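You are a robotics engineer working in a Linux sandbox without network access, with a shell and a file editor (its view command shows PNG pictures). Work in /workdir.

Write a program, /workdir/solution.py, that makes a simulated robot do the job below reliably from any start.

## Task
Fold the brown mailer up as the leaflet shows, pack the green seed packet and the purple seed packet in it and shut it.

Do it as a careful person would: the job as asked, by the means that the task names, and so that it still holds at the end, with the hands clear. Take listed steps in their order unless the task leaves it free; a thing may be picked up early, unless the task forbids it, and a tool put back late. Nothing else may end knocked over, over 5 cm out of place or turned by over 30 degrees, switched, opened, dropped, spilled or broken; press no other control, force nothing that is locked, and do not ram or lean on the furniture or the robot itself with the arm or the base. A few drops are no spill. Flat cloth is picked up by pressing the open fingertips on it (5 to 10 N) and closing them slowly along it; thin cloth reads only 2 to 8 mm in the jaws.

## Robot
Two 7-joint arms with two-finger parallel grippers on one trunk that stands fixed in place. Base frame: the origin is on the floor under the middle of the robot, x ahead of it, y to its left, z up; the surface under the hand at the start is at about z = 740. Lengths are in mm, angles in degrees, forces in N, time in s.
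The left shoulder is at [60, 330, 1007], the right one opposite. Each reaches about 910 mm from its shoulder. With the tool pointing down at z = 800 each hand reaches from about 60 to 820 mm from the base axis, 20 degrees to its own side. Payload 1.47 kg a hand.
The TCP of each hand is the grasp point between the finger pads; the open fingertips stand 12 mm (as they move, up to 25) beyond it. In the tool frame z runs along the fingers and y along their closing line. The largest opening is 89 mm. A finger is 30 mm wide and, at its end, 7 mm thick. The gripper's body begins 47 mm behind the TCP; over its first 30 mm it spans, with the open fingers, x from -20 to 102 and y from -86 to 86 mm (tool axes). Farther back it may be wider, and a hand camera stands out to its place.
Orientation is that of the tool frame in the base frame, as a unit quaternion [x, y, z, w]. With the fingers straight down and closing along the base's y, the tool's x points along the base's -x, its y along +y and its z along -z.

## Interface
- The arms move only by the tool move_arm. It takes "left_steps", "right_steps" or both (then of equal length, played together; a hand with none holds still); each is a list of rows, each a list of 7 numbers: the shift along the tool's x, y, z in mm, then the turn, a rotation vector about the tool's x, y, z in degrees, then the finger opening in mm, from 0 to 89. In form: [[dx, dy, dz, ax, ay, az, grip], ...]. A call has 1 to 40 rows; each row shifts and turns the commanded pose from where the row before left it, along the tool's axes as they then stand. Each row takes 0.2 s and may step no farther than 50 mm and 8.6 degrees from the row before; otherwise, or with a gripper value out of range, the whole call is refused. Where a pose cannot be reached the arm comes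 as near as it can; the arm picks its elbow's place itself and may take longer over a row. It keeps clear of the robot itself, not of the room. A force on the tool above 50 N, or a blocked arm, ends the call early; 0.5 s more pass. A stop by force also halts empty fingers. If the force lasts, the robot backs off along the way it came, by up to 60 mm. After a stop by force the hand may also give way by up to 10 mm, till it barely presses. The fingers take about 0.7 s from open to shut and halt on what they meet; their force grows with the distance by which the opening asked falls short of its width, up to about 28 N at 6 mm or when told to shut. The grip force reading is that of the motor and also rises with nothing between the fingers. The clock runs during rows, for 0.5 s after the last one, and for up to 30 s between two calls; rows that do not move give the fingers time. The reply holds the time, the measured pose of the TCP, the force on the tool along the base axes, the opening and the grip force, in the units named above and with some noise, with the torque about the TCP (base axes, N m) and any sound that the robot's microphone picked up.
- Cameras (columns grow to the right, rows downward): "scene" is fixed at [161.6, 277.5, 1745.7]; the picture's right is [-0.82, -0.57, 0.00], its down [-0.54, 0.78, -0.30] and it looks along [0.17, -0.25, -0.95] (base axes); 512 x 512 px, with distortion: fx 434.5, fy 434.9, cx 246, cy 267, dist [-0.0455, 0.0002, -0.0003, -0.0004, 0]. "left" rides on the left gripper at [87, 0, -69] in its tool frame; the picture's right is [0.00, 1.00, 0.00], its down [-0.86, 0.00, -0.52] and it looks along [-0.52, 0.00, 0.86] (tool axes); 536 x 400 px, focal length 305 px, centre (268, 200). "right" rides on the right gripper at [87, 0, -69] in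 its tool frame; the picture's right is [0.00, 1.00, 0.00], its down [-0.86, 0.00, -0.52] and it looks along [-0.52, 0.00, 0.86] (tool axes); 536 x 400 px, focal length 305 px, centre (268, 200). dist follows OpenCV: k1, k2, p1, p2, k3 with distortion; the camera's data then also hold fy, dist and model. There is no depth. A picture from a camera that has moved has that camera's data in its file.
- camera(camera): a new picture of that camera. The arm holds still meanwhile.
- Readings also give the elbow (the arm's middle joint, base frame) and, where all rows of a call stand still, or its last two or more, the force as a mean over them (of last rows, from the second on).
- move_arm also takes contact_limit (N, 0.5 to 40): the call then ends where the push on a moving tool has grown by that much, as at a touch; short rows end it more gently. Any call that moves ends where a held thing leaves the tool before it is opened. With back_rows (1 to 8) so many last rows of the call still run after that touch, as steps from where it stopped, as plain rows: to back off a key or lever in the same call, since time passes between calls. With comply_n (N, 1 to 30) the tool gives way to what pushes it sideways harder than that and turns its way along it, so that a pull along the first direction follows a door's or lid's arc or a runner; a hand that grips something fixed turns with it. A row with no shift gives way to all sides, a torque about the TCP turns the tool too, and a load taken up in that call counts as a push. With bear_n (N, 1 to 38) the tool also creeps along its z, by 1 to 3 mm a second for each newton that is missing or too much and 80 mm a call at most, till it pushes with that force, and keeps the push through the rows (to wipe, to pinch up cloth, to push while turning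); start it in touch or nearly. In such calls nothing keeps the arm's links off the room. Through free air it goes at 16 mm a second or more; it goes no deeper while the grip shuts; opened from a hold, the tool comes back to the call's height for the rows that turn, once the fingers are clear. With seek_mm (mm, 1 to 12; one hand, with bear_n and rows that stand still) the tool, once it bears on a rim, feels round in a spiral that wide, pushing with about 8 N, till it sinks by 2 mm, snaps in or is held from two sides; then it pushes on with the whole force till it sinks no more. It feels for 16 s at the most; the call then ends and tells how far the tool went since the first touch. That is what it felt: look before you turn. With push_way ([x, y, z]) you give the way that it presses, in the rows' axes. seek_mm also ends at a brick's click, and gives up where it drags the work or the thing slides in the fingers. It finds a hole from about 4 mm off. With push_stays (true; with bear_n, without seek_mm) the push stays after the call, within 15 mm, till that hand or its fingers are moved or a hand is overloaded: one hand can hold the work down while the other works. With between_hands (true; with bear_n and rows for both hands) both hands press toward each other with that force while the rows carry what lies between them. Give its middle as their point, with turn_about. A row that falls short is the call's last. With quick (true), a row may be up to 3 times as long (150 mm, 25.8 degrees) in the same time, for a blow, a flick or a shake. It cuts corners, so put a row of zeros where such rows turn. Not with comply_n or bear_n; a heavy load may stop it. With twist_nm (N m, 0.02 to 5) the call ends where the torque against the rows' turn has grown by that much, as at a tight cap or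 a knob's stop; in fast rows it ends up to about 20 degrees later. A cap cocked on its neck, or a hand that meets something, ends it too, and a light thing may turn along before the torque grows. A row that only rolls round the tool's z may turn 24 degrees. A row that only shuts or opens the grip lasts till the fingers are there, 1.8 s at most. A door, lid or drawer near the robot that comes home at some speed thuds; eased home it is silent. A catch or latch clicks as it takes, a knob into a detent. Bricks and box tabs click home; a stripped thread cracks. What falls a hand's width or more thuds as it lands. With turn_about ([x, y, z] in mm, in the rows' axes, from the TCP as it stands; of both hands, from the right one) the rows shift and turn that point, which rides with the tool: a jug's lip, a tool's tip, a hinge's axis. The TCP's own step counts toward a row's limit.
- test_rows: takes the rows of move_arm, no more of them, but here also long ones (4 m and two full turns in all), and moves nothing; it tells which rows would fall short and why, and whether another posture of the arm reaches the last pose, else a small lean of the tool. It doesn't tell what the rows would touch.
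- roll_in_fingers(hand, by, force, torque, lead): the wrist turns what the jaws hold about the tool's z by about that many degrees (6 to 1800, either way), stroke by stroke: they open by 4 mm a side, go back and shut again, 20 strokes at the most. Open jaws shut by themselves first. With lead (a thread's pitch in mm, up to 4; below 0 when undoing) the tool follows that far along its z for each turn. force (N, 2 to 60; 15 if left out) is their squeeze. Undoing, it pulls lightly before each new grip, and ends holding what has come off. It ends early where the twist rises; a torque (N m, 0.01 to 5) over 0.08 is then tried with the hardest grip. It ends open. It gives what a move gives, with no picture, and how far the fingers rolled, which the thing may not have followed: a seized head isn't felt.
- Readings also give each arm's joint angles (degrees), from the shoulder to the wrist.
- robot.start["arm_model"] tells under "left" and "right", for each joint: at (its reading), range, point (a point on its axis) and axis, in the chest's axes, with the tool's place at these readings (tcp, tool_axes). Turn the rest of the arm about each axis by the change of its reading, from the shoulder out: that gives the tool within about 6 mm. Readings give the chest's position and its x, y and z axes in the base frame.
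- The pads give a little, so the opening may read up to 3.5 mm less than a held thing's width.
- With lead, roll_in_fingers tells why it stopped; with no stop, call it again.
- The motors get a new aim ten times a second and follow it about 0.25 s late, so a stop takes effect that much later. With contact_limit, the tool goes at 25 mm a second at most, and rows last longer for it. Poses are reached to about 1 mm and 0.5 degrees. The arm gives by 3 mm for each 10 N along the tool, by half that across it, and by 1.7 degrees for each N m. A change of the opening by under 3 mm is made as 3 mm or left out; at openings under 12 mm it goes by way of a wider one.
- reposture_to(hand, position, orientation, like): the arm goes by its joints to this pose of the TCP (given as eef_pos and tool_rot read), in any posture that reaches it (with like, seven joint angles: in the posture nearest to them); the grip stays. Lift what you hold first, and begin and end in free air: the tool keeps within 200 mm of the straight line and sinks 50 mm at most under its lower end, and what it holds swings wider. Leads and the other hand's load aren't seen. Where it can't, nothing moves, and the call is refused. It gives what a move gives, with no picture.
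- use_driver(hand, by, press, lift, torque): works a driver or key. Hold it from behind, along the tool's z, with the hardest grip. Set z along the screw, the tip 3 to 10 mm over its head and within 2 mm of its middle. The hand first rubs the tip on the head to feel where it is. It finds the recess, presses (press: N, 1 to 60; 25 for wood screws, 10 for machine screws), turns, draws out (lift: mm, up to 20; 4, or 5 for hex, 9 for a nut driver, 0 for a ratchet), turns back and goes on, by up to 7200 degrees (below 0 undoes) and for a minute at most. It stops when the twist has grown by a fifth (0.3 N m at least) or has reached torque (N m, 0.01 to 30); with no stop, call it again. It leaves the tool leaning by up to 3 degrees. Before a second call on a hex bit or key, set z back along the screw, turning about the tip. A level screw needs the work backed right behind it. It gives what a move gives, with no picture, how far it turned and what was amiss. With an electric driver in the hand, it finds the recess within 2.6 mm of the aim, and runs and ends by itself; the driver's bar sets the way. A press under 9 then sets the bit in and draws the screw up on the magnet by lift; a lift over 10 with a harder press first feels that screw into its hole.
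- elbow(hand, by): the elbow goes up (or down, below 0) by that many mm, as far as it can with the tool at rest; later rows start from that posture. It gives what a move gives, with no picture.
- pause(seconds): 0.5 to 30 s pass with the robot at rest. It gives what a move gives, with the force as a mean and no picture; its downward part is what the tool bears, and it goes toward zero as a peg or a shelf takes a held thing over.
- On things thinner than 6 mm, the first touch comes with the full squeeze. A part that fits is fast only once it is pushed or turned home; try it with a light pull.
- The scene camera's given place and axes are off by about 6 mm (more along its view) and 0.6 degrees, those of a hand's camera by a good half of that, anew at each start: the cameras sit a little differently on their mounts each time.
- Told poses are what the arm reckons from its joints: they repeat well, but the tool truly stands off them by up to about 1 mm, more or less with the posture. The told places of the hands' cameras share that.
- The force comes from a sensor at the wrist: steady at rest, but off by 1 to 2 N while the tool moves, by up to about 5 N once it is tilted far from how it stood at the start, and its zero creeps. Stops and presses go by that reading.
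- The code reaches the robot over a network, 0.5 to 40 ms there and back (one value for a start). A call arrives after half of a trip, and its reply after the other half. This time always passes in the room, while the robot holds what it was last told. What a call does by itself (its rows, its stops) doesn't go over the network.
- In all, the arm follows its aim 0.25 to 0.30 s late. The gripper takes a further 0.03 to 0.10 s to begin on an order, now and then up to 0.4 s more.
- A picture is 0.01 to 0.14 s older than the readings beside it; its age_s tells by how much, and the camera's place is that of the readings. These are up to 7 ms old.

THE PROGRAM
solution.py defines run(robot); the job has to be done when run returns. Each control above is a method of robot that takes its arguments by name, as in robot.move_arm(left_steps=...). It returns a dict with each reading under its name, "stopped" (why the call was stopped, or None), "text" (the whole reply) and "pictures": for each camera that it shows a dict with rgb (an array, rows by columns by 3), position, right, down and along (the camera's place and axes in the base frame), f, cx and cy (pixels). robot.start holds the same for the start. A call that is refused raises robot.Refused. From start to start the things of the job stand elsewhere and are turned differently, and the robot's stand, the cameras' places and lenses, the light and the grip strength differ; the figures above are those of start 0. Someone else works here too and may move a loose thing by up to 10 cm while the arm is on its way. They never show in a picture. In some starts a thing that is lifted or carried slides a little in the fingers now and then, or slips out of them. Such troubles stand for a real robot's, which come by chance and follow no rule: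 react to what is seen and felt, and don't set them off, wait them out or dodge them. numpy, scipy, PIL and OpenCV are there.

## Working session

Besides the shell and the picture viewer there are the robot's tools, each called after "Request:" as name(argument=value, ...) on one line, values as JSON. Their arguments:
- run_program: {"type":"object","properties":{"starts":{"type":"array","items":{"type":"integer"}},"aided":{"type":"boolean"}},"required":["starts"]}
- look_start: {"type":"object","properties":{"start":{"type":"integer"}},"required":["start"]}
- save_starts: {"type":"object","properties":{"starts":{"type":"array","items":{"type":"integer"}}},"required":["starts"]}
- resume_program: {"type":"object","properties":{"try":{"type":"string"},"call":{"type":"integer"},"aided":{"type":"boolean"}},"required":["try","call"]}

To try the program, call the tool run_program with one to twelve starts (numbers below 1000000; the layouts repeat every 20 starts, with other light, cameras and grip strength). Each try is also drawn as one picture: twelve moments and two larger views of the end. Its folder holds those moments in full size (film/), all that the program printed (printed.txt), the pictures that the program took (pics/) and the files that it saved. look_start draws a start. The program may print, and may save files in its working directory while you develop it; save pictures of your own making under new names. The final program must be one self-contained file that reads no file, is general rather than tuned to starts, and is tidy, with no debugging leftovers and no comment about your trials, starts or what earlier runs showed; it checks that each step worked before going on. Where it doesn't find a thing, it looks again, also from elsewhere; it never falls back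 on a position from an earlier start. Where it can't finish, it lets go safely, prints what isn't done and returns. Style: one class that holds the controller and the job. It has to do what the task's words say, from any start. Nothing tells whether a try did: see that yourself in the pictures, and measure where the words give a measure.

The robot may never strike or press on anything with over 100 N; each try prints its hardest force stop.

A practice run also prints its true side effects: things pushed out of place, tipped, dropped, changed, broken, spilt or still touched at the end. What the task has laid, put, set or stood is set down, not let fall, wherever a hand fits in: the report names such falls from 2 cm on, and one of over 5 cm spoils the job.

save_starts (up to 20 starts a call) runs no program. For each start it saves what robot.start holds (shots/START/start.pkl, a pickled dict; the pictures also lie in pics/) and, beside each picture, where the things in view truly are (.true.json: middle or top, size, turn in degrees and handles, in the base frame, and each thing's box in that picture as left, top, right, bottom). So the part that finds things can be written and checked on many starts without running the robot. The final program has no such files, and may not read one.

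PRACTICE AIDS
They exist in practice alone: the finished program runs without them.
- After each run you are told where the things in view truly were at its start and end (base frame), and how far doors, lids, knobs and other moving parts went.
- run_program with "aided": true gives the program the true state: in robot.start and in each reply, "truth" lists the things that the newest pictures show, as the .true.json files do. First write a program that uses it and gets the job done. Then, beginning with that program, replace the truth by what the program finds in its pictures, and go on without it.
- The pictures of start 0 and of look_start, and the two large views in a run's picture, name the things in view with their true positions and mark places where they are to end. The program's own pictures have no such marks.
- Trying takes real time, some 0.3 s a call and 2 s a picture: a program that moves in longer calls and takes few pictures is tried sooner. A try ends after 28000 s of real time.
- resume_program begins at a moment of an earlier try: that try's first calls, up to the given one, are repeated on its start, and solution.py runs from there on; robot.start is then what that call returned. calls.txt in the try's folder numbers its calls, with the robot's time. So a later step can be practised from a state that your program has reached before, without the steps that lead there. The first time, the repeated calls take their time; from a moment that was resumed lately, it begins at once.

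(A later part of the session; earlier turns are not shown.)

```bash
cd /workdir; sed -n 330,630p src/e_job.py
```

```text
        self.packets.pop(colour, None)
        for hand, y, x in (('right', -150, 440), ('left', 250, 440), ('right', -300, 520), ('right', 30, 360)):
            if not self.duty[hand]:
                self.note_packets(self.overview({hand: y}, x))
            if colour in self.packets:
                return
        raise RuntimeError(f'the {colour} packet is not in sight')

    def grips_for(self, colour, hands):
        """(hand, pose) of the grips on a packet that the arms can make, the roomiest first."""
        x, y, yaw = self.packets[colour]
        grips = []
        for hand, way in ((hand, yaw + half) for hand in hands for half in (0, 180)):
            pose = packet_grip(x, y, way, self.floor_at(x, y), 76)
            spare = self.spare(hand, [pose, moved(pose, 70 * Z)]).min()
            corners = box_points(hand_boxes(pose), CORNERS)
            room = min((corners[:, 2] - self.table - map_value(self.heights, corners)).min(), 0)
            room += min(box_distances(hand_boxes(pose), mailer_points(self.shape())).min() - 10, 0) * 10
            if spare > 5:
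                far = np.linalg.norm(pose[0] - self.arms[hand]['point'][0])
                grips.append((room + min(spare, 30) - far / 10, hand, pose))
        return [grip[1:] for grip in sorted(grips, key=lambda grip: -grip[0])]

    def pick(self, colour, hands):
        """Lifts a packet a little with one of these hands, and returns that hand."""
        for height in (70, 110, 55, 150):
            if colour not in self.packets:
                self.seek_packet(colour)
            grips = self.grips_for(colour, hands)
            if not grips:
                raise RuntimeError(f'the {colour} packet is out of reach')
            hand, pose = grips[0]
            self.let_go(hand)
            self.travel(hand, *(moved(pose, (height + more) * Z) for more in (0, 40)))
            found = self.find_packet(self.snap(hand), colour)
            if not found:
                del self.packets[colour]
                continue
            x, y, yaw = self.packets[colour] = found[0][1]
            aimed = bearing(pose[1][:, 0])
            grip = packet_grip(x, y, aimed + wrap(2 * (yaw - aimed)) / 2, self.floor_at(x, y), 76)
            if np.linalg.norm(grip[0] - pose[0]) < 20:
                break
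        else:
            raise RuntimeError(f'the {colour} packet does not keep its place')
        self.move({hand: [moved(grip, 30 * Z)]}, step=20)
        if not self.move({hand: [grip]}, limit=6):
            raise RuntimeError(f'the fingers met something at the {colour} packet')
        self.load[hand] = colour
        if abs(self.set_grip(hand, 44) - PACKET[1]) > 5:
            raise RuntimeError(f'the fingers missed the {colour} packet')
        self.seated = self.seat_in_hand(hand)
        self.move({hand: [moved(self.aim[hand], 28 * Z)]}, step=10)
        return hand

    def seat_in_hand(self, hand):
        """How far toward the camera and downward from the fingertips the held packet appears."""
        view, (position, axes, _) = self.snap(hand), self.measured(hand)
        level = axes @ turn(Y, 15)
        middle = position + reach(PACKET[1]) * axes[:, 2] - 2 * level[:, 2]
        patches = self.blobs(view, self.load[hand])
        if not patches or self.reading[hand + '_width'] < PACKET[1] - 6:
            raise RuntimeError('the packet is no longer in the fingers')
        outline = max(patches, key=cv2.contourArea)

        def score(v):
            return self.packet_overlap(view, outline, middle + level @ vec(v[0], 0, v[1]), level @ turn(Y, v[2]))

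        return self.climb(score, np.zeros(3), (5, 4, 6))[0][:2]

    def set_down(self, hand, grip, sunk):
        """Lowers the held packet toward a base-frame grip and lets it go. False if it rests too high."""
        if self.move({hand: [moved(grip, (10 + max(0, sunk)) * Z)]}, limit=4):
            self.move({hand: [moved(grip, -5 * Z)]}, step=3, limit=4)
        if self.measured(hand)[0][2] > grip[0][2] + 15 + max(0, sunk):
            self.move({hand: [moved(self.aim[hand], 12 * Z)]})
            return False
        self.set_grip(hand, 62)
        self.load[hand] = None
        self.move({hand: [moved(self.aim[hand], 75 * Z)]}, step=20)
        return True

    def park(self, colour, room, place):
        """Moves a packet to a free spot; room maps the distance from what must stay clear."""
        hand = self.pick(colour, SIGN)
        taken = self.with_packets(self.heights) > 0
        room = np.minimum.reduce([room, distance_to(taken), distance_to(~self.support) + 10,
                                  distance_to(map_of(mailer_points(self.shape())))])
        spots = MAP_POINTS[::3, ::3][room[::3, ::3] > 60]
        worth = np.minimum(np.linalg.norm(spots - place[:2], axis=1), 380) \
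            - 0.3 * np.linalg.norm(spots - self.packets[colour][:2], axis=1)
        grips = [packet_grip(x, y, bearing(vec(x, y, 0) - self.arms[hand]['point'][0]) + aside, self.table + 6, 44)
                 for x, y in spots[np.argsort(-worth)][:90:3] for aside in (0, 45, -45, 90, -90)]
        goals = [moved(grip, 22 * Z) for grip, room in zip(grips, self.clearances(hand, grips)) if room.min() > 0]
        self.travel(hand, *goals[:20])
        self.set_down(hand, moved(self.aim[hand], -28 * Z), 10)
        self.packets[colour] = vec(*self.aim[hand][0][:2], bearing(self.aim[hand][1][:, 0]))
        self.note_packets([self.snap(hand)])

    def pack(self, attempt):
        """Lays the next packet in the middle of the box, the second on the first."""
        colour = next(c for c in COLOURS if c not in self.packed)
        if attempt:
            self.look(self.idle_hand())
        if colour not in self.packets:
            self.seek_packet(colour)
        hands = sorted({hand for hand, _ in self.grips_for(colour, SIGN)},
                       key=lambda h: -SIGN[h] * (self.packets[colour][1] - self.place[1]))
        inside = self.in_box(*self.packets[colour][:2])
        hand = hands[0] if inside and hands else self.station('pack', hands[:1] or ['right'])
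        for h in SIGN:
            self.let_go(h)
        self.look(OTHER[hand])
        self.pick(colour, [hand])
        self.glance(OTHER[hand])
        self.withdraw(OTHER[hand])
        if not inside:
            self.travel(hand, *(self.world(packet_grip(0, 165 * SIGN[hand], 180, z, 44)) for z in (28, 75)))
        self.lay_in(hand)
        self.packets.pop(colour)
        self.look(hand)
        self.set_grip(hand, 89)
        self.note_packets([self.snap(hand)])
        if colour not in self.packets or np.abs(self.in_mailer(*self.packets[colour][:2]) / (12, 35)).max() > 1:
            raise RuntimeError(f'the {colour} packet does not lie in the middle of the box')
        self.packed.append(colour)

    def lay_in(self, hand):
        """Sets the held packet down in the box, clear of where the flap will come."""
        for _ in range(4):
            along, sunk = self.seat_in_hand(hand) - self.seated
            self.travel(hand, self.world(packet_grip(along - 12, 0, 180, 82 + max(0, sunk), 44)))
            place = self.place
            if self.glance(hand) and apart(self.place, place) > 15:
                continue
            along, sunk = self.seat_in_hand(hand) - self.seated
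            grip = self.world(packet_grip(2 + along, 0, 180, self.floor_at(*self.place[:2]) - self.table, 44))
            self.move({hand: [moved(grip, (self.aim[hand][0][2] - grip[0][2]) * Z)]})
            if self.set_down(hand, grip, sunk):
                return
        raise RuntimeError('the packet does not go in')

    # --------------------------------------------------------------------------- shutting

    def turn_wing_in(self, hand):
        s, name = SIGN[hand], f'{hand} wing'
        for seconds in (5, 20, 30):
            if self.angles[name] >= 89:
                return
            start = np.clip(self.angles[name] - 25, 0, 45)
            way = [wing_push(s, a, self.angles['lid']) for a in (*np.linspace(start, 90, 8), *range(95, 166, 10))]
            entry = moved(way[0], 14 * X)
            self.travel(hand, self.world(moved(entry, (0, 40 * s, 10))))
            self.go(hand, [entry] + way, step=10)
            self.call('pause', seconds=seconds)
            self.go(hand, way[-2:7:-1] + [moved(way[8], (0, 15 * s, 5)), moved(way[8], (0, 70 * s, 45))], step=15)
            self.angles[name] = 93.0
            self.look(hand, ('lid', -30, 30), (name, 0, 120))
        self.check(name, 86)

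    def fold_wing(self, attempt):
        """Folds the first wing; its side is then free for a hand that holds the box by the rim."""
        if attempt:
            self.look(self.idle_hand())
        hand = self.take_up('wing', [OTHER[self.station('lid', SIGN)]], ('wing', 0, 120))
        self.turn_wing_in(hand)
        self.done.add(f'{hand} wing')

    def shut(self, attempt):
        """Folds the other wing, creases the flap, tucks it in and presses the lid home."""
        hand = self.sides_without('wing')[0]
        s, holder = SIGN[hand], OTHER[hand]
        tucked = attempt and self.is_tucked(hand)
        if self.angles['lid'] < 10:
            self.station('lid', [hand])
        self.hold(holder, rim_hold(-s), 22)
        self.let_go(hand)
        self.look(hand)
        if tucked:
            self.travel(hand, self.world(moved(lid_press(s, 70, 80, 0), 25 * Z)))
        else:
            if self.angles['lid'] > 10:
                self.raise_lid(hand)
            self.turn_wing_in(hand)
            if self.angles['flap'] < 55:
                self.crease_flap(hand)
            self.tip_lid(hand)
            self.tuck(hand)
        self.press_lid(hand)
        self.let_go(holder)
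        if not self.is_tucked(hand):
            raise RuntimeError('the lid springs open again')

    def is_tucked(self, hand):
        self.look(hand, *[('lid', -50, 94), ('flap', 0, 110)] * 2)
        return self.angles['lid'] > TUCKED and self.angles['flap'] > TUCKED

    def raise_lid(self, hand):
        """Pushes a half-shut lid back until it stays upright, so that all can be done again."""
        way = [lid_lift(lid, self.angles['flap']) for lid in np.linspace(self.angles['lid'], -50, 10)]
        self.travel(hand, self.world(moved(way[0], (-15, 0, 60))))
        self.ease(hand, [moved(way[0], -15 * X)], limit=8)
        self.go(hand, way, step=15, rest=10)
        self.go(hand, way[-2:2:-1] + [moved(way[3], (-25, 0, 50))], step=15)
        self.angles['lid'] = 0.0
        self.look(hand, *[('lid', -50, 40), ('flap', 0, 100)] * 2, (f'{hand} wing', 45, 120))

    def crease_flap(self, hand):
        """Pinches the flap and lays the lid back under it."""
        s, lid = SIGN[hand], self.angles['lid']
        pose = flap_pinch(s, lid, lid + self.angles['flap'], 40)
        self.travel(hand, self.world(moved(pose, -50 * pose[1][:, 2])))
        self.ease(hand, [pose], limit=8)
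        if not 1.2 < self.set_grip(hand, 0) < 6:
            raise RuntimeError('the fingers missed the flap')
        tilt = lid + self.angles['flap']
        self.go(hand, [flap_pinch(s, lid + k * (-90 - lid), tilt + k * (30 - tilt)) for k in np.linspace(0, 1, 11)],
                step=12, rest=15)
        self.go(hand, [flap_pinch(s, a, 28) for a in range(-80, -39, 10)], step=15)
        self.set_grip(hand, 30)
        self.move({hand: [moved(self.aim[hand], -50 * self.aim[hand][1][:, 2])]})
        self.angles.update({'lid': -40.0, 'flap': 64.0})
        self.look(hand, ('lid', -70, 20), ('flap', 0, 100))
        self.check('flap', 45)

    def tip_lid(self, hand):
        """Pushes the lid far enough forward that it stays leaning over the box."""
        start = self.angles['lid']
        entry = moved(lid_push(start), 14 * X)
        self.travel(hand, self.world(moved(entry, 70 * Z)))
        self.go(hand, [entry], step=20)
        self.go(hand, [lid_push(a) for a in np.linspace(start, 70, 10)], step=15, rest=5)
        self.go(hand, [lid_push(a) for a in range(60, 11, -12)] + [moved(lid_push(12), (10, 0, 50))], step=15)
        self.angles['lid'] = 29.0
        self.look(hand, ('lid', -30, 60), ('flap', 30, 100))
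        self.check('lid', 18)

    def tuck(self, hand):
        """Guides the flap in behind the front wall while the lid comes down."""
        s, lid, flap = SIGN[hand], self.angles['lid'], self.angles['flap']
        entry = tuck_grip(s, lid, flap, np.interp(lid + flap, (90, 150), (-20, 10)), slack=16)
        self.travel(hand, self.world(moved(entry, 45 * Z)))
        self.ease(hand, [entry], limit=8)
        self.ease(hand, tuck_way(s, lid), step=5, sweep=4)
        self.ease(hand, lid_way(s), step=5, sweep=4)

    def press_lid(self, hand):
        """The height at which the finger comes to rest tells whether the lid is flush."""
        home = lid_press(SIGN[hand], 93, 80, 0)
        for limit in (6, 9):
            self.go(hand, [home], step=3, limit=limit)
            gap = self.local(self.measured(hand))[0][2] - home[0][2]
            if gap < 6:
                break
        self.nudge(hand, 60 * Z, step=15)
        self.angles.update({'lid': 90.0, 'flap': 90.0})
        if gap >= 6:
            raise RuntimeError('the lid does not go home')

    # ---------------------------------------------------------------------------- the job

    def steps(self):
        return [('find the mailer', lambda attempt: self.survey()),
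                ('fold the front wall up', self.fold_front),
                ('fold the back wall up', self.fold_back),
                ('turn the first two ears in', self.fold_ears),
                ('turn the other two ears in', self.fold_ears),
                ('fold the first side', self.fold_side),
                ('fold the second side', self.fold_side),
                ('pack the green packet', self.pack),
                ('pack the purple packet', self.pack),
                ('fold the first wing', self.fold_wing),
                ('shut the lid', self.shut)]

    def perform(self, title, step):
        """Tries a step several times, each try from a fresh look. True once it has worked."""
        for attempt in range(5):
            try:
                step(attempt)
                self.shunned = []
                return True
            except (RuntimeError, self.robot.Refused) as trouble:
                print(f'{title}: {trouble}')
                self.back_off()
        return False

    def run(self):
        left = self.steps()
        while left and self.perform(*left[0]):
            left.pop(0)
        for hand in SIGN:
            self.withdraw(hand)
        print('Not done: ' + ', '.join(title for title, _ in left) if left else 'The mailer is packed and shut.')


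def run(robot):
    Packer(robot).run()
```

```bash
cd /workdir; cat dev/mk2.py; cat dev/tail.py; cat dev/p1.py; cat dev/dryall.sh; ls dev; nproc; ls runs | tail -20
```

```text
"""mk2.py [last=N] [fails=N] [from=RUN:STEP] | final : builds solution.py"""
import sys, glob, zlib, base64, pickle
o = dict(a.split('=') for a in sys.argv[1:] if '=' in a)
src = ''.join(open(f'/workdir/src/{n}.py').read() for n in ('a_geometry', 'b_poses', 'c_motion', 'd_vision', 'd2_finding', 'e_job'))
if 'final' not in sys.argv:
    state = None
    if 'from' in o:
        run, step = o['from'].split(':'); raw = open(glob.glob(f'/workdir/runs/{run}*/state{step}.pkl')[0], 'rb').read()
        state = base64.b64encode(zlib.compress(raw)).decode(); print('resume', glob.glob(f'/workdir/runs/{run}*/state{step}.pkl')[0], 'call', pickle.loads(raw)['n'])
    src += f"\nLAST = {o.get('last', 99)}\nMAX_FAILS = {o.get('fails', 0)}\nPEEK = {o['peek'].split(',') if 'peek' in o else None}\nTESTROWS = {o.get('testrows', 0)}\nSTATE = {state!r}\n" + open('/workdir/dev/tail.py').read()
    if 'patch' in o:
        src += open(f"/workdir/dev/{o['patch']}.py").read()
open('/workdir/solution.py', 'w').write(src); compile(src, 's', 'exec')


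# ======================================================================= development harness
import base64, builtins, pickle, time, traceback, zlib
NOTES = []


def print(*a):
    text = ' '.join(map(str, a)); NOTES.append(text)
    if not text.startswith(('  [', '==', '  calib', '  packets', '    ')) or 'FAILS' in text or 'park' in text or 'thud' in text or ('stopped=' in text and 'held thing' not in text and 'stopped=None' not in text):
        builtins.print(text[:500])

np.set_printoptions(precision=1, suppress=True, linewidth=200)
TRUE_NAME = {'lid wing': 'wing', 'wall top': 'rim', 'outer wall': 'wall', 'tuck flap': 'flap', 'tuck': 'flap'}
SHORT = lambda n: ''.join(w[0] for w in n.split()).upper().replace('LW', 'LWi' if 'wing' in n else 'LW').replace('RW', 'RWi' if 'wing' in n else 'RW')


def digest(truth):
    things = truth['things'] if isinstance(truth, dict) else (truth or [])
    out = dict(angles={}, packets=[], place=None)
    for t in things:
        n = t['name']
        if n == 'brown mailer':
            out['place'] = vec(*t['centre'][:2], wrap(t['yaw'] + 90)); out['tilt'] = t['tilt']
        elif n == 'seed packet':
            out['packets'].append((*t['centre'], t['yaw'] + 90, t['tilt']))
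        elif n.startswith('brown mailer') and 'now' in t:
            n = n[13:]
            for a, b in TRUE_NAME.items():
                n = n.replace(a, b)
            out['angles'][n] = t['now']
    return out


class Proxy:
    def __init__(s, robot, n):
        s.r, s.n, s.start, s.Refused, s.truth, s.t, s.log = robot, n, robot.start, robot.Refused, None, 0, []

    def __getattr__(s, name):
        def call(**k):
            if TESTROWS and name == 'move_arm' and max(map(len, (v for v in k.values() if isinstance(v, list)))) > 8:
                s.n += 1
                t = s.r.test_rows(**{a: b for a, b in k.items() if a.endswith('steps')})
                'every row' in t['text'] or builtins.print(s.n, t['text'][:300])
            s.n += 1
            r = getattr(s.r, name)(**k)
            s.t = r.get('time_s', s.t)
            if name == 'test_rows':
                if 'every row' not in r['text']:
                    print(f"  [{s.n}] test_rows {r['text'][:130]}")
            elif name == 'camera':
                s.truth = r.get('truth')
            else:
                import inspect
                where = '<'.join(f.function for f in inspect.stack(0)[1:8] if f.function not in ('call', 'move', 'go', 'nudge', 'perform', 'run', 'job'))
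                s.log.append(f"{s.n} {s.t:.0f}s {where} " + ' | '.join(
                    f"{h[0]} {vec(*r[h + '_eef_pos'])} w{r[h + '_width']:.1f} F{vec(*r[h + '_wrist_force'])}" for h in SIGN) + f" {r.get('stopped') or ''} {'CLICK' * ('click' in r['text'])}")
                if r.get('stopped') and 'contact_limit' not in k or 'heard' in r['text'] or 'out of reach' in r['text']:
                    t = r['text']
                    print(f"  [{s.n}] {where}: stopped={r.get('stopped')}", t[t.find('heard'):][:40].split('\n')[0] if 'heard' in t else '', [l for l in t.split('\n') if 'out of reach' in l] or '', *([vec(*r[h + '_joint angles']) for h in SIGN] if 'out of reach' in t else []))
            return r
        return call


class Dev(Packer):
    KEYS = ('arms', 'aim', 'zero', 'duty', 'load', 'white', 'mount', 'table', 'blocked', 'support', 'heights', 'place', 'angles', 'packets', 'packed', 'done', 'seated', 'locked')

    def read_arm(self, hand):
        return None if STATE else super().read_arm(hand)

    def snap(self, hand):
        view = super().snap(hand)
        view['n'] = self.robot.n
        self.seen.append(dict(n=self.robot.n, hand=hand, hands=view['hands'], truth=digest(self.robot.truth), poses={h: self.measured(h) for h in SIGN},
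                              **pickle.loads(pickle.dumps({k: getattr(self, k) for k in ('place', 'angles', 'mount', 'white', 'table', 'packets', 'packed', 'load')}))))
        return view

    def fit(self, *a, **k):
        self.q = super().fit(*a, **k)
        return self.q

    def compare(self, text):
        t = digest(self.robot.truth)
        text += f' q={self.q:.2f} at {self.place}'
        if t['place'] is not None:
            text += f" err {self.place - t['place']}" + (f" tilt {t['tilt']}" if t['tilt'] else '')
        text += ' ' + ' '.join(f"{SHORT(n)}={self.angles[n]:.0f}/{a:.0f}" for n, a in t['angles'].items() if abs(self.angles[n] - a) > (7 if n.endswith(('rim', 'inner wall')) else 3.5) or n in self.asked)
        if not t['angles']:
            text += ' '.join(f"{SHORT(n)}={self.angles[n]:.0f}" for n in self.asked)
        print(text)

    def glance(self, hand, *folds):
        ok = super().glance(hand, *folds)
        self.asked = [f[0] for f in folds]
        self.seen[-1]['folds'] = folds
        self.compare(f"  [{self.robot.n}] {hand[0]} {'sees' if ok else 'FAILS'}")
        return ok

    def move(self, paths, *a, **k):
        r = super().move(paths, *a, **k)
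        import inspect
        stack = [f.function for f in inspect.stack(0)[1:9]]
        if PEEK and set(stack) & set(PEEK) and not {'travel', 'withdraw', 'look', 'pinch', 'bring'} & set(stack):
            hand = next(iter(paths))
            self.robot.camera(camera=hand); t = digest(self.robot.truth); self.seen.append(dict(n=self.robot.n, hand=hand, truth=t, hands=[hand_boxes(self.measured(h)) for h in SIGN],
                **pickle.loads(pickle.dumps({k: getattr(self, k) for k in ('place', 'angles', 'mount', 'white', 'table', 'packets', 'packed', 'load')}))))
            now = {SHORT(n): round(a) for n, a in t['angles'].items()}
            if t['place'] is not None:
                now['at'] = (*np.round(t['place']).astype(int).tolist(), t['tilt'])
            new = {k: v for k, v in now.items() if self.peeked.get(k) != v}; self.peeked.update(now)
            p = self.local(self.measured(hand))
            print(f"    {self.robot.n} {hand[0]} tip{p[0] + p[1][:, 2] * reach(p[2])} w{p[2]:.1f} F{self.force(hand)}", *(f'{k}={v}' for k, v in sorted(new.items())))
        return r

    def calibrate(self):
        try:
            super().calibrate()
        finally:
            self.asked = []
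            self.compare(f"  calibrated table {self.table:.1f} {self.mount['left']} {self.mount['right']}")

    def bring(self, place):
        print(f'  [{self.robot.n}] bring {self.place} -> {place} by {self.carriers(place)}')
        super().bring(place)

    def park(self, colour, *a):
        print(f'  [{self.robot.n}] park {colour} from {self.packets[colour]}')
        super().park(colour, *a)
        print(f'  [{self.robot.n}] parked at {self.packets[colour]}', digest(self.robot.truth)['packets'])

    def seat_in_hand(self, hand):
        r = super().seat_in_hand(hand)
        print(f'  [{self.robot.n}] in hand {vec(*r)}', digest(self.robot.truth)['packets'])
        return r

    def back_off(self):
        print('    ', ' < '.join(f'{f.name}:{f.lineno}' for f in traceback.extract_tb(__import__('sys').exc_info()[2])[:0:-1] if f.name != 'call'), f'[{self.robot.n}]')
        self.fails += 1
        if self.fails > MAX_FAILS:
            raise KeyboardInterrupt
        super().back_off()

    def job(self):
        self.seen, self.fails, self.asked, self.q, first = [], 0, [], 0, 0
        self.peeked = {}
        if STATE:
            state = pickle.loads(zlib.decompress(base64.b64decode(STATE)))
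            first, self.robot.n = state.pop('step'), state.pop('n')
            self.__dict__.update(state)
        try:
            for i, (title, step) in list(enumerate(self.steps()))[first:LAST + 1]:
                print(f'== {i} {title} call {self.robot.n} t={self.robot.t:.0f} cpu={time.process_time():.0f}')
                if not self.perform(title, step):
                    print('GAVE UP'); break
                if self.robot.log[-1].split()[0] != str(self.robot.n):
                    self.reading = self.robot.pause(seconds=0.5)
                pickle.dump({**{k: getattr(self, k) for k in self.KEYS}, 'step': i + 1, 'n': self.robot.n}, open(f'state{i + 1}.pkl', 'wb'))
                if i == 0:
                    print('  packets', self.packets, 'white', self.white)
            else:
                if LAST >= len(self.steps()) - 1:
                    for hand in SIGN:
                        self.withdraw(hand)
                    print(f'ALL DONE t={self.robot.t:.0f} cpu={time.process_time():.0f}')
        except KeyboardInterrupt:
            print('too many failures')
        except Exception:
            print(traceback.format_exc())
        open('notes.txt', 'w').write('\n'.join(NOTES) + '\n')
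        pickle.dump(self.seen, open('seen.pkl', 'wb'))
        open('log.txt', 'w').write('\n'.join(self.robot.log) + '\n')


def run(robot):
    Dev(Proxy(robot, 0)).job()

def tell(c, hand, tag, cam=True):
    p = c.local(c.measured(hand)); a = c.local(c.aim[hand])
    text = f"    {c.robot.n} {tag} tcp{p[0]} aim{a[0]} w{p[2]:.1f}/{a[2]:.1f} G{c.reading[hand + '_finger_force']} F{c.force(hand)} T{turn(Z, -c.place[2]) @ vec(*c.reading[hand + '_wrist_torque']) * 100}"
    if cam:
        angles = {}
        for camera in (OTHER[hand], hand)[:cam]:
            c.robot.camera(camera=camera); t = digest(c.robot.truth); angles.update(t['angles'])
        text += ' ' + ' '.join(f'{SHORT(n)}={v}' for n, v in sorted(angles.items()) if OTHER[hand] not in n and 'lid' not in n and 'flap' not in n)
    print(text)

def roll(c, hand, seconds):
    s = SIGN[hand]
    catch = side_catch(s)
    c.travel(hand, c.world(moved(catch[0], (0, 10 * s, 55))))
    c.go(hand, catch[:1], step=15)
    c.tare(hand)
    tell(c, hand, 'before', 1)
    c.ease(hand, catch[1:], limit=15)
    tell(c, hand, 'caught', 0)
    for pose in rim_crease(s):
        c.go(hand, [pose], step=8)
        tell(c, hand, 'crease', 0)
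    c.call('pause', seconds=10)
    for pose in side_roll(s):
        c.go(hand, [pose], limit=20, sweep=4)
        hard = np.linalg.norm(c.force(hand))
        tell(c, hand, 'roll', 2 if hard > 12 else 0)
        if hard > 12:
            print('    ' + c.reading['text']); raise RuntimeError('jam')
Dev.roll_side_in = roll
export OMP_NUM_THREADS=1 OPENBLAS_NUM_THREADS=1; cd /workdir
A=""; B=""; i=0; for s in ${@:-0 1 2 3 4 5 6 7 8 9 10 11 12 13 14 15 16 17 18 19}; do if [ $((i%2)) = 0 ]; then A="$A $s"; else B="$B $s"; fi; i=$((i+1)); done
python dev/dry3.py $A > /tmp/a.txt 2>&1 & python dev/dry3.py $B > /tmp/b.txt 2>&1; wait; cat /tmp/a.txt /tmp/b.txt | sed 's/\. / /g; s/\.\]/]/g; s/  */ /g; s/<<module>//g' | tr -d "'" | cut -c1-330
bik.py
dry.py
dry2.py
dry3.py
dryall.sh
e1.py
e10.py
e11.py
e12.py
e13.py
e2.py
e3.py
e4.py
e5.py
e6.py
e7.py
e8.py
e9.py
geom.py
lib0.py
lib1.py
lockb.py
m.py
map1.py
mk.sh
mk2.py
mk3.py
mkx.py
model.py
mont.py
p1.py
pk.py
rect.py
revis.py
scanb.py
showmap.py
side2d.py
sidelog.py
sub.py
tail.py
vis.py
vt1.py
why.py
x1.py
x2.py
x3.py
x4.py
x5.py
2
061_start101
062_start108
063_start108
064_start108
065_start102
065_start104
065_start107
065_start111
065_start113
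065_start114
066_start102
067_start102
068_start113
069_start102
069_start111
069_start113
070_start102
070_start111
070_start113
070_start114
```

```bash
cd /workdir; cat dev/side2d.py; cat dev/dry3.py; cat dev/sidelog.py; cat dev/mk3.py; cat dev/x5.py
```

```text
import numpy as np, cv2
exec(open('/workdir/dev/lib1.py').read())
D=lambda a: V(cosd(a),sind(a))
def chain(t,b):
    p=[V(78.5,1.5)]; 
    for L,a in ((61,t),(6.5,t+b/2),(58,t+b)): p.append(p[-1]+L*D(a))
    return p
FING=np.array([(0,0),(6,0),(12,8),(12,40),(35,60),(25,68),(0,40)],float)
def fingers(tip,l,W):
    y=D(-l); h=D(90-l)      # y outward, h toward the body ; tip = inner finger's tip centre
    inner=[tip+(3-a)*y+b*h for a,b in FING]; outer=[tip+(3+W+a)*y+b*h for a,b in FING]
    c=tip+(3+W/2)*y; t=tipz(W)+47
    body=[c+a*y+b*h for a,b in ((-50,t),(50,t),(50,t+70),(-50,t+70))]
    return [np.array(x) for x in (inner,outer,body)]
def key(t,b,r,l,W=None):
    p=chain(t,b); f=t+b; n=D(f-90)
    tip=p[2]+r*D(f); I=fingers(tip,l,0)[0][:4]
    al=(I-p[2])@D(f); tip=tip+n*(1.5-((I[:3]-p[2])@n).min())
    if W is None:
        for W in np.arange(89,8,-.5):
            O=fingers(tip,l,W)[1]; e=np.array([O[0]+(O[-1]-O[0])*k for k in np.linspace(0,1,41)])
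            m=(e-p[0])@D(t)<63
            if m.any() and ((e[m]-p[0])@D(t-90)).min()<1.5: break
    return tip,l,W
K=[(12,38,40,45,14),(25,50,35,45,14),(40,65,32,45,14),(52,80,32,45,30),(62,92,32,40,56),(72,98,34,32),(84,103,36,24),(90,115,38,15),(90,130,40,8),(90,145,40,3),(90,160,40,0),(90,172,40,0),(90,180,40,0)]
if __name__=='__main__':
    ims=[]
    for k in K:
        tip,l,W=key(*k); print(k,tip,l,W)
        im=np.full((260,300,3),255,np.uint8); P=lambda q:(np.array(q)*[1.1,-1.1]+[5,250]).astype(np.int32)
        cv2.line(im,(0,250),(300,250),(0,0,0),1); cv2.rectangle(im,tuple(P((73.5,3))),tuple(P((76.5,58))),(0,160,0),-1)
        cv2.polylines(im,[P([V(0,1.5)]+chain(*k[:2]))],False,(40,100,180),3)
        for f in fingers(tip,l,W): cv2.polylines(im,[P(f)],True,(200,0,0),1)
        ims.append(im)
    while len(ims)%5: ims.append(ims[0]*0)
    cv2.imwrite('/workdir/pics/a.png',np.vstack([np.hstack(ims[i:i+5]) for i in range(0,len(ims),5)]))
exec(open('/workdir/dev/dry2.py').read())
import inspect, traceback
SH={0:(0,0),1:(0,-200),2:(100,-100),3:(0,-200),4:(0,-100),5:(50,0),6:(0,-150),7:(0,0),8:(50,0),9:(0,-100),10:(50,-200),11:(50,-150),12:(100,-50),13:(0,-200),14:(50,-150),15:(50,-200),16:(100,-50),17:(100,-100),18:(100,-100),19:(100,0)}
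def layout(s):
    things=[t for f in glob.glob(f'/workdir/shots/{s}/pics/*.true.json') for t in json.load(open(f))['things']]
    m=[t for t in things if t['name']=='brown mailer'][0]; P={tuple(t['centre'][:2]):t['yaw']+90 for t in things if t['name']=='seed packet'}
    d=SH[s]
    for t in things:
        if t['name']=='drive brush': d=(t['centre'][0]-436,t['centre'][1]+173)
    return vec(*m['centre'][:2],wrap(m['yaw']+90)),[vec(*k,v) for k,v in P.items()],d
class F2(Fake):
    def width(s,h,g):
        if g==44: return 52
        if g==0: return 10 if s.c.duty[h] is None and 'fold_side' in s.where else 3
        return g
    def move_arm(s,left_steps=None,right_steps=None,**k):
        s.where=[f.function for f in inspect.stack(0)[1:9] if f.function not in('move','go','nudge','ease','travel','<module>')]
        r=None; t=s.t+.5+.2*len(left_steps or right_steps)
        n=len(left_steps or right_steps)
        for i in range(0,n,3):
            r=super().move_arm(left_steps and left_steps[i:i+3],right_steps and right_steps[i:i+3])
            B={h:hand_boxes(s.P[h]) for h in SIGN}; L={h:s.c.links(h,s.q[h][None])[0] for h in SIGN}
            gap=min(box_distances(B['left'],box_points(B['right'])).min(),box_distances(B['right'],box_points(B['left'])).min())
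            arm=arm_room(B['left'],L['left'],B['right'],L['right'])
            pts=np.vstack([box_points(b,CORNERS) for b in B.values()]); H=map_value(s.c.heights,pts); ob=(pts[:,2]-740-H)[H>0].min(initial=99)
            for key,v in (('gap',gap),('arm',arm),('obst',ob)):
                if v<s.mins.get(key,(1e9,))[0]: s.mins[key]=(round(v),'<'.join(s.where[:3]))
        s.t=t; return r
class Dry(Packer):
    def glance(s,h,*f): return True
    def bear(s,*a,**k): pass
    def hold(s,*a): super().hold(*a); return -0.9
    def snap(s,h): return None
    def seat_tab(s,h): super().seat_tab(h); s.clicked=True
    def note_packets(s,v):
        for c in COLOURS: s.packets.setdefault(c,s.place.copy())
    def find_packet(s,v,c,b=0): return [(1,s.packets[c])]
    def seat_in_hand(s,h): return np.zeros(2)
    def lift_edge(s,*a): super().lift_edge(*a); return True
    def travel(s,h,*g):
        try: super().travel(h,*g)
        except RuntimeError:
            for goal in g[:2]:
                print('   from',s.local(s.aim[h])[0],s.joints(h),'to',s.local(goal)[0],s.solve(h,goal[0][None],goal[1][None]),*s.clearances(h,[s.aim[h],goal]),'other',s.local(s.aim[OTHER[h]])[0],s.duty)
            raise
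    def bring(s,p): s.notes.append(f'bring{p}{"".join(h[0] for h in s.carriers(p))}'); super().bring(p)
    def station(s,*a): t=time.time(); h=super().station(*a); s.notes.append(f'{a[0]}:{h[0]}'); return h
    def park(s,c,*a): p=s.packets[c]; super().park(c,*a); s.notes.append(f'PARK{p}->{s.packets[c]}')
def make(n):
    place,P,d=layout(n); c=Dry(F2(pickle.load(open(f'/workdir/shots/{n}/start.pkl','rb')))); c.robot.attach(c); c.robot.where=[]; c.robot.mins={}
    st=pickle.load(open(glob.glob('/workdir/runs/042_start0/state1.pkl')[0],'rb'))
    for h in SIGN: c.straighten(h,c.home(h)); c.robot.P[h]=list(c.aim[h])
    sh=lambda a: np.roll(a,(round(d[0]/5),round(d[1]/5)),(0,1))
    c.blocked,c.support=sh(st['blocked']),sh(st['support']); c.blocked[:30]=False; c.heights=c.height_map(0); c.place=place
    c.packets=dict(zip(COLOURS,P+[vec(600,-60+d[1],0),vec(300,-60+d[1],0)])); c.notes=[]; return c,d,len(P)
if __name__=='__main__':
  for n in map(int,sys.argv[1:]):
    c,d,k=make(n); t0=time.time(); print(f'--- {n} {c.place}',end='')
    try:
        for title,step in c.steps()[1:]: step(0)
    except Exception as e:
        print('  FAIL',title,str(e),' < '.join(f'{f.name}:{f.lineno}' for f in traceback.extract_tb(e.__traceback__)[:0:-1]))
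    print('  ',' '.join(c.notes).replace('bring',''),end=''); print('  ',{k:v for k,v in c.robot.mins.items() if v[0]<{'gap':5,'arm':10,'obst':-10}[k]},f't={c.robot.t:.0f} cpu={time.time()-t0:.0f}',flush=True)
"""sidelog.py RUN first last: the log in the mailer frame (true place)"""
exec(open('/workdir/dev/dry2.py').read())
d=glob.glob(f'/workdir/runs/{sys.argv[1]}*')[0]; R=pickle.load(open(d+'/seen.pkl','rb')); a,b=map(int,sys.argv[2:4]); h=sys.argv[4]
r=[r for r in R if r['n']<=a and r['truth']['place'] is not None][-1]; x,y,yaw=r['truth']['place']; T=turn(Z,-yaw)
for l in open(d+'/log.txt'):
    n=int(l.split()[0])
    if a<=n<=b:
        out=[]
        for m in re.finditer(r'([lr]) \[([^\]]*)\] w([-\d.]+) F\[([^\]]*)\]',l):
            p=T@(vec(*map(float,m.group(2).split()))-(x,y,740)); F=T@vec(*map(float,m.group(4).split()))
            out.append(f'{p} w{m.group(3)} F{F}' if m.group(1)==h else f'(F{F})')
        print(n,l.split()[1],l.split()[2][:18],*sorted(out,reverse=True),'STOP'*('stopped' in l),'CLICK'*('CLICK' in l))
"""mk3.py RUN CALL EXP [k=v ...]: the harness, its state as at CALL of RUN, running exp(c, **opts) of dev/EXP.py"""
import sys, glob, zlib, base64, pickle
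run, call, exp = sys.argv[1], int(sys.argv[2]), sys.argv[3]
o = {k: eval(v) for k, v in (a.split('=', 1) for a in sys.argv[4:])}
src = ''.join(open(f'/workdir/src/{n}.py').read() for n in ('a_geometry', 'b_poses', 'c_motion', 'd_vision', 'd2_finding', 'e_job'))
d = glob.glob(f'/workdir/runs/{run}*')[0]
states = [pickle.load(open(f, 'rb')) for f in glob.glob(d + '/state*.pkl')]
state = max((s for s in states if s['n'] <= call), key=lambda s: s['n'])
R = pickle.load(open(d + '/seen.pkl', 'rb')); before = [r for r in R if r['n'] <= call][-1]; after = [r for r in R if r['n'] > call]
state.update({k: before[k] for k in ('angles', 'packets', 'packed', 'load')}, place=(after[0] if after else before)['place'], n=call)
if before['truth']['angles']: state['angles'] = {**state['angles'], **before['truth']['angles']}
src += f"\nLAST = 99\nMAX_FAILS = 0\nPEEK = {o.pop('peek', None)!r}\nTESTROWS = 0\nSTATE = {base64.b64encode(zlib.compress(pickle.dumps(state))).decode()!r}\n" + open('/workdir/dev/tail.py').read()
src += open(f'/workdir/dev/{exp}.py').read() + f'''

def run(robot):
    global print
    c = Dev(Proxy(robot, 0))
    def step(attempt):
        c.aim = {{h: c.measured(h) for h in SIGN}}
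        exp(c, **{o!r})
    c.steps = lambda: [('exp', step)] * 20
    c.perform = lambda title, step: step(0)
    print = lambda *a: (NOTES.append(' '.join(map(str, a))), builtins.print(*a))
    c.job()
'''
open('/workdir/solution.py', 'w').write(src); compile(src, 's', 'exec')
def tell(c, hand, tag, cam=True):
    p = c.local(c.measured(hand)); a = c.local(c.aim[hand])
    text = f"{c.robot.n} {tag} tcp{p[0]} aim{a[0]} w{p[2]:.1f}/{a[2]:.1f} G{c.reading[hand + '_finger_force']} F{c.force(hand)} T{turn(Z, -c.place[2]) @ vec(*c.reading[hand + '_wrist_torque']) * 100}"
    if cam:
        angles = {}
        for camera in (OTHER[hand], hand)[:cam]:
            c.robot.camera(camera=camera); t = digest(c.robot.truth); angles.update(t['angles'])
        text += ' ' + ' '.join(f'{SHORT(n)}={v}' for n, v in sorted(angles.items()) if OTHER[hand] not in n and 'lid' not in n and 'wing' not in n and 'flap' not in n)
    print(text)

def exp(c, hand='right', dv=0, du=0):
    s, holder = SIGN[hand], OTHER[hand]
    c.duty = {hand: None, holder: 'pinch'}; c.aim[holder] = opened(moved(c.aim[holder], -2.5 * Z), 0)
    c.place = c.place + turn(Z, c.place[2]) @ vec(du, s * dv, 0)
    catch = side_catch(s)
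    c.travel(hand, c.world(moved(catch[0], (0, 10 * s, 55))))
    c.go(hand, catch[:1], step=15)
    c.tare(hand)
    c.ease(hand, catch[1:], limit=15)
    tell(c, hand, 'caught', 0)
    for pose in rim_crease(s):
        c.go(hand, [pose], step=8)
        tell(c, hand, 'crease', 0)
    tell(c, hand, 'crease', 1)
    c.call('pause', seconds=10)
    for pose in side_roll(s):
        c.go(hand, [pose], limit=20, sweep=4)
        hard = np.linalg.norm(c.force(hand))
        tell(c, hand, 'roll', 2 if hard > 4 else 0)
        if hard > 12:
            print(c.reading['text']); break
```

```bash
cd /workdir; cat runs/065_start114/notes.txt | tail -40; echo; cat runs/070_start114/notes.txt | tail -60
```

```text
  [232] r sees q=0.89 at [417.4  97.9 -19.7] err [ 1.4 -0.1  0.3] 
  [246] r sees q=0.90 at [417.5  98.5 -19.8] err [1.5 0.5 0.2] BW=88/87
  [258] let_go<fold_back: stopped=stopped in row 3 (left hand): the held thing left the tool; the commanded pose is now the measured one  
== 3 turn the first two ears in call 260 t=380 cpu=10
  [260] bring [417.5  98.5 -19.8] -> [460. 100. -10.] by ['right']
  [270] l sees q=0.90 at [459.   99.8  -9.6] err [0.  0.8 0.4] 
  [275] l sees q=0.91 at [459.1 100.1  -9.6] err [0.1 1.1 0.4] LFE=-12/-12
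  [291] l sees q=0.96 at [459.9  99.6  -9.6] err [-0.1  0.6  0.4] LFE=95/98 LBE=92/91
== 4 turn the other two ears in call 292 t=448 cpu=12
  [308] r sees q=0.83 at [461.6  98.5  -9.5] err [ 0.6 -0.5  0.5] RFE=-12/-12
  [324] r sees q=0.91 at [462.1  99.4  -9.6] err [1.1 0.4 0.4] RFE=94/93 RBE=94/93
== 5 fold the first side call 325 t=516 cpu=13
  [325] bring [462.1  99.4  -9.6] -> [460. 115. -10.] by ['left']
  [335] r sees q=0.92 at [459.7 115.4 -10. ] err [ 1.7  0.4 -0. ] 
  [339] r sees q=0.91 at [460.1 115.3  -9.9] err [1.1 0.3 0.1] 
  [343] r sees q=0.91 at [460.2 115.4  -9.9] err [1.2 0.4 0.1] RFE=94/93 RBE=95/93
  [361] r sees q=0.86 at [461.3 116.2  -9.9] err [2.3 0.2 0.1] 
fold the first side: the right hand met something in its way
     ease:778 < roll_side_in:1646 < fold_side:1599 [368]
  [377] l sees q=0.94 at [460.1 116.8  -9.7] err [0.1 0.8 0.3] LW=0/1 RIW=18/1
  [381] l sees q=0.84 at [459.  116.1  -9.7] err [-1.   0.1  0.3] LFE=94/97
  [391] r sees q=0.95 at [463.5 117.5  -9.4] err [1.5 0.5 0.6] LFE=94/97
fold the first side: the right hand met something in its way
     ease:778 < roll_side_in:1646 < fold_side:1599 [401]
  [410] l sees q=0.96 at [461.3 118.6  -9.6] err [-0.7  0.6  0.4] LW=0/0 RIW=10/1
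  [414] l sees q=0.82 at [459.9 118.1  -9.9] err [-2.1  0.1  0.1] 
  [426] r sees q=0.98 at [464.6 119.   -9.5] err [1.6 1.  0.5] 
fold the first side: the right hand met something in its way
     ease:778 < roll_side_in:1646 < fold_side:1599 [436]
  [445] l sees q=0.96 at [463.3 120.4  -9.5] err [-0.7  0.4  0.5] LW=0/0 RIW=8/1
  [449] l sees q=0.81 at [462.  119.7  -9.7] err [-2.  -0.3  0.3] 
  [459] r sees q=0.96 at [466.6 121.3  -9.4] err [1.6 0.3 0.6] 
fold the first side: the right hand met something in its way
     ease:778 < roll_side_in:1646 < fold_side:1599 [469]
  [478] l sees q=0.96 at [463.8 120.6  -9.5] err [-0.2  0.6  0.5] LW=0/0 RIW=8/1
  [482] l sees q=0.79 at [462.3 120.2  -9.7] err [-1.7  0.2  0.3] 
  [492] r sees q=0.96 at [467.5 120.7  -9.7] err [1.5 0.7 0.3] 
fold the first side: the right hand met something in its way
     ease:778 < roll_side_in:1646 < fold_side:1599 [503]
too many failures

  [93] l sees q=0.98 at [403.8  85.8 -13.9] err [-1.2  1.8  0.1] 
  [97] l sees q=0.90 at [403.3  85.3 -13.8] err [-1.7  1.3  0.2] 
  [108] r sees q=0.91 at [404.3  83.6 -13.8] err [-0.7 -0.4  0.2] 
  [135] r sees q=0.93 at [410.   83.8 -13.1] err [ 1.   0.8 -0.1] FW=87/88
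== 2 fold the back wall up call 140 t=204 cpu=6
  [146] l sees q=0.96 at [405.9  85.5 -13.1] err [-0.1  1.5 -0.1] FW=88/88 BW=0/0
  [146] bring [405.9  85.5 -13.1] -> [400. 100. -20.] by ['left']
  [150] l sees q=0.62 at [404.3  84.8 -13.2] err [-1.7  0.8 -0.2] 
  [164] r sees q=0.96 at [402.2  98.7 -19.8] err [ 1.2 -0.3  0.2] 
  [181] l sees q=0.95 at [402.4 100.5 -19.5] err [-0.6  1.5  0.5] 
  [206] l sees q=0.92 at [402.2 100.4 -19.7] err [-0.8  1.4  0.3] BW=34/32
  [223] r sees q=0.90 at [403.2  98.8 -19.7] err [ 1.2 -0.2  0.3] 
  [237] r sees q=0.89 at [403.2  99.4 -19.8] err [1.2 0.4 0.2] BW=88/88
  [249] let_go<fold_back: stopped=stopped in row 3 (left hand): the held thing left the tool; the commanded pose is now the measured one  
== 3 turn the first two ears in call 251 t=370 cpu=10
  [251] bring [403.2  99.4 -19.8] -> [400. 100.   0.] by ['right']
  [263] l sees q=0.93 at [400.6 101.1   0.2] err [-0.4  1.1  0.2] 
  [267] l sees q=0.94 at [400.8 100.6   0.3] err [-0.2  0.6  0.3] LFE=-13/-13
  [283] l sees q=0.98 at [401.7  99.9   0.4] err [-0.3  0.9  0.4] LFE=95/96 LBE=93/92
== 4 turn the other two ears in call 284 t=438 cpu=12
  [298] r sees q=0.92 at [403.2  99.7   0.5] err [1.2 0.7 0.5] RFE=-13/-13
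  [314] r sees q=0.97 at [403.1 100.3   0.6] err [1.1 0.3 0.6] RFE=96/95 RBE=93/92
== 5 fold the first side call 315 t=505 cpu=14
  [315] park purple from [ 492.2 -173.3  117.7]
  [324] in hand [-1.1  2.2] [(383.0, -242.0, 749.0, 200.0, 0), (494.0, -173.0, 749.0, -62.0, 0)]
  [334] parked at [ 645.6 -245.7   53.8] [(383.0, -242.0, 749.0, 200.0, 0), (647.0, -242.0, 749.0, 53.0, 0)]
  [334] bring [403.1 100.3   0.6] -> [370. -65.  60.] by ['right']
  [356] l sees q=0.96 at [369.8 -63.3  60.4] err [-0.2  1.7  0.4] 
  [375] r sees q=0.97 at [371.8 -63.5  60.9] err [ 0.8  0.5 -0.1] 
  [379] r sees q=0.97 at [371.5 -63.3  60.9] err [ 0.5  0.7 -0.1] RFE=96/95 RBE=92/92
  [396] r sees q=0.83 at [371.9 -64.5  60.5] err [-0.1  0.5  0.5] 
    399 before tcp[ -15.7 -188.9   72.1] aim[ -16.  -189.    72.2] w60.4/60.0 G0.0 F[0. 0. 0.] T[-8.   8.1  1. ] BW=86.8 FW=90.0 RFE=95.0 RIW=1.5 RR=34.3 RW=49.1 RWi=1.4
    401 caught tcp[-15.2 -67.3  80. ] aim[-16.  -66.7  79.1] w49.6/48.2 G0.1 F[ 0.2 -1.2  1. ] T[-5.3  7.3  2. ]
    402 crease tcp[-15.7 -71.1  82.4] aim[-16.  -71.1  81.6] w39.6/39.6 G0.0 F[-0.3 -0.4  1.1] T[-10.1   5.8   0. ]
    403 crease tcp[-15.3 -75.5  82.6] aim[-16.  -75.4  81.9] w30.8/31.0 G1.2 F[-0.3  0.3  1.5] T[-2.1  5.7 -2. ]
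    404 crease tcp[-15.3 -73.1  80.9] aim[-16.  -73.4  80.3] w30.0/29.9 G0.1 F[ 0.4 -0.2  1.7] T[-2.   3.5 -2. ]
    405 crease tcp[-15.6 -71.9  79.3] aim[-16.  -71.9  78.6] w30.0/30.0 G0.2 F[-0.5  0.2  1.7] T[-7.7  1.4 -1. ]
    406 crease tcp[-14.9 -70.7  77.1] aim[-16.  -70.8  76.4] w30.0/30.2 G0.1 F[-0.5  0.2  1.6] T[-3.7  2.5 -1. ]
    407 crease tcp[-14.9 -70.9  74.6] aim[-16.  -70.8  73.4] w30.4/30.2 G0.6 F[-0.8 -0.1  3.6] T[-0.8  7.6  1. ]
    409 roll tcp[-15.4 -66.9  74.4] aim[-16.  -67.   73.8] w35.2/35.0 G0.3 F[-0.4 -0.3  2. ] T[-0.6  3.1 -1. ]
    410 roll tcp[-15.2 -62.8  72.3] aim[-16.  -63.2  71.4] w39.6/39.7 G0.4 F[-1.   0.2  1.7] T[-2.7  0.8  0. ]
    411 roll tcp[-14.8 -61.3  67.6] aim[-16.  -61.   66.4] w42.8/41.6 G0.8 F[-0.4  0.2  2.1] T[-3.3  3.9  0. ]
    412 roll tcp[-15.  -59.6  59.8] aim[-16.  -60.4  59.6] w40.0/40.5 G0.8 F[-0.6  1.1  1.9] T[-6.4  3.3 -1. ]
    413 roll tcp[-14.9 -62.   53.2] aim[-16.  -62.4  51.9] w37.2/38.2 G0.7 F[-0.2  1.2  1.6] T[-4.1  1.1 -1. ]
    414 roll tcp[-15.6 -65.6  46.6] aim[-16.  -66.5  46.4] w31.6/31.4 G0.5 F[-0.6  1.4  0.9] T[-4.6  2.  -1. ]
    415 roll tcp[-15.1 -68.1  46.7] aim[-16.  -70.4  45.1] w26.4/23.3 G5.1 F[-1.1  3.6  2.6] T[10.8 -0.8 -4. ]
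    416 roll tcp[-14.8 -71.   46.7] aim[-16.  -73.1  43.8] w22.0/17.7 G7.9 F[-2.1  5.6  7.1] T[22.1 13.7 -4. ]
  [420] drag_tab_down<fold_side: stopped=None heard: click 
  [428] r sees q=0.83 at [371.7 -63.7  60.6] err [0.7 0.3 0.6] RR=90/83
  [440] r sees q=0.86 at [371.4 -63.7  60.5] err [0.4 0.3 0.5] 
== 6 fold the second side call 441 t=726 cpu=35
fold the second side: there is no room on the table for this step
     station:1350 < take_up:1549 < fold_side:1590 [441]
  [449] r sees q=0.83 at [370.9 -63.   60.4] err [-0.1  1.   0.4] 
fold the second side: there is no room on the table for this step
     station:1350 < take_up:1549 < fold_side:1590 [449]
  [453] r sees q=0.81 at [370.8 -62.8  60.3] err [-0.2  1.2  0.3] 
fold the second side: there is no room on the table for this step
     station:1350 < take_up:1549 < fold_side:1590 [453]
too many failures
```

```bash
cd /workdir; for s in 102 111 113; do echo "--- $s"; grep -n -B3 -A3 "jams" runs/065_start$s/notes.txt | cut -c1-200; done
```

```text
--- 102
35-  [350] r sees q=0.95 at [460.  129.8 -10.1] err [ 1.  -1.2 -0.1] 
36-  [354] r sees q=0.94 at [460.1 129.7 -10.1] err [ 1.1 -1.3 -0.1] RFE=96/94 RBE=94/93
37-  [371] r sees q=0.84 at [460.9 130.1 -10.4] err [ 0.9 -0.9 -0.4] 
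38:fold the first side: the right side jams
39-     roll_side_in:1651 < fold_side:1599 [390]
40-  [399] l sees q=0.96 at [460.  129.7 -10.3] err [ 1.  -1.3 -0.3] RIW=22/29 RFE=94/89 RBE=93/88 LW=0/1
41-  [403] l sees q=0.79 at [458.6 129.  -10.6] err [-0.4 -2.  -0.6] RFE=95/89
--- 111
42-  [419] l sees q=0.95 at [552.7  39.6  29.5] err [-0.3  0.6  0.5] 
43-  [423] l sees q=0.95 at [552.7  39.4  29.5] err [-0.3  0.4  0.5] LFE=96/97 LBE=92/92
44-  [437] l sees q=0.83 at [553.9  39.4  29.8] err [-0.1  0.4  0.8] 
45:fold the second side: the left side jams
46-     roll_side_in:1651 < fold_side:1599 [456]
47-  [467] l sees q=0.94 at [553.8  38.8  29.8] err [-0.2  0.8  0.8] LIW=59/29 LR=35/59 LFE=96/89 LW=53/52
48-  [471] r sees q=0.90 at [554.3  39.5  29.2] err [0.3 1.5 0.2] LFE=97/89
--- 113
33-  [311] r sees q=0.66 at [462.9  54.9 -19.9] err [0.9 0.9 0.1] BW=99/79 RFE=96/95 L=6/1 RBE=94/94
34-  [328] r sees q=0.86 at [463.3  55.7 -20. ] err [ 1.3  0.7 -0. ] 
35-  [335] drive_home<roll_side_in<fold_side: stopped=stopped in row 1 (right hand): the held thing left the tool; the commanded pose is now the measured one  
36:fold the first side: the right side jams
37-     roll_side_in:1651 < fold_side:1599 [349]
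38-  [358] l sees q=0.94 at [461.3  55.5 -19.8] err [-0.7 -0.5  0.2] RIW=18/30 RFE=95/89 RBE=94/88 LW=0/1
39-  [362] l sees q=0.82 at [459.7  54.7 -19.7] err [-2.3 -1.3  0.3] RFE=95/89 RIW=18/30
```

```bash
cd /workdir; ls runs/065_start102 runs/065_start102/pics | head -40
```

```text
runs/065_start102:
calls.txt
film
film.png
log.txt
notes.txt
pics
printed.txt
seen.pkl
solution.py
state1.pkl
state10.pkl
state11.pkl
state2.pkl
state3.pkl
state4.pkl
state5.pkl
state6.pkl
state7.pkl
state8.pkl
state9.pkl

runs/065_start102/pics:
000_left.json
000_left.png
000_right.json
000_right.png
000_scene.json
000_scene.png
009_right.json
009_right.png
012_right.json
012_right.png
017_left.json
017_left.png
020_left.json
020_left.png
028_left.json
028_left.png
033_left.json
```

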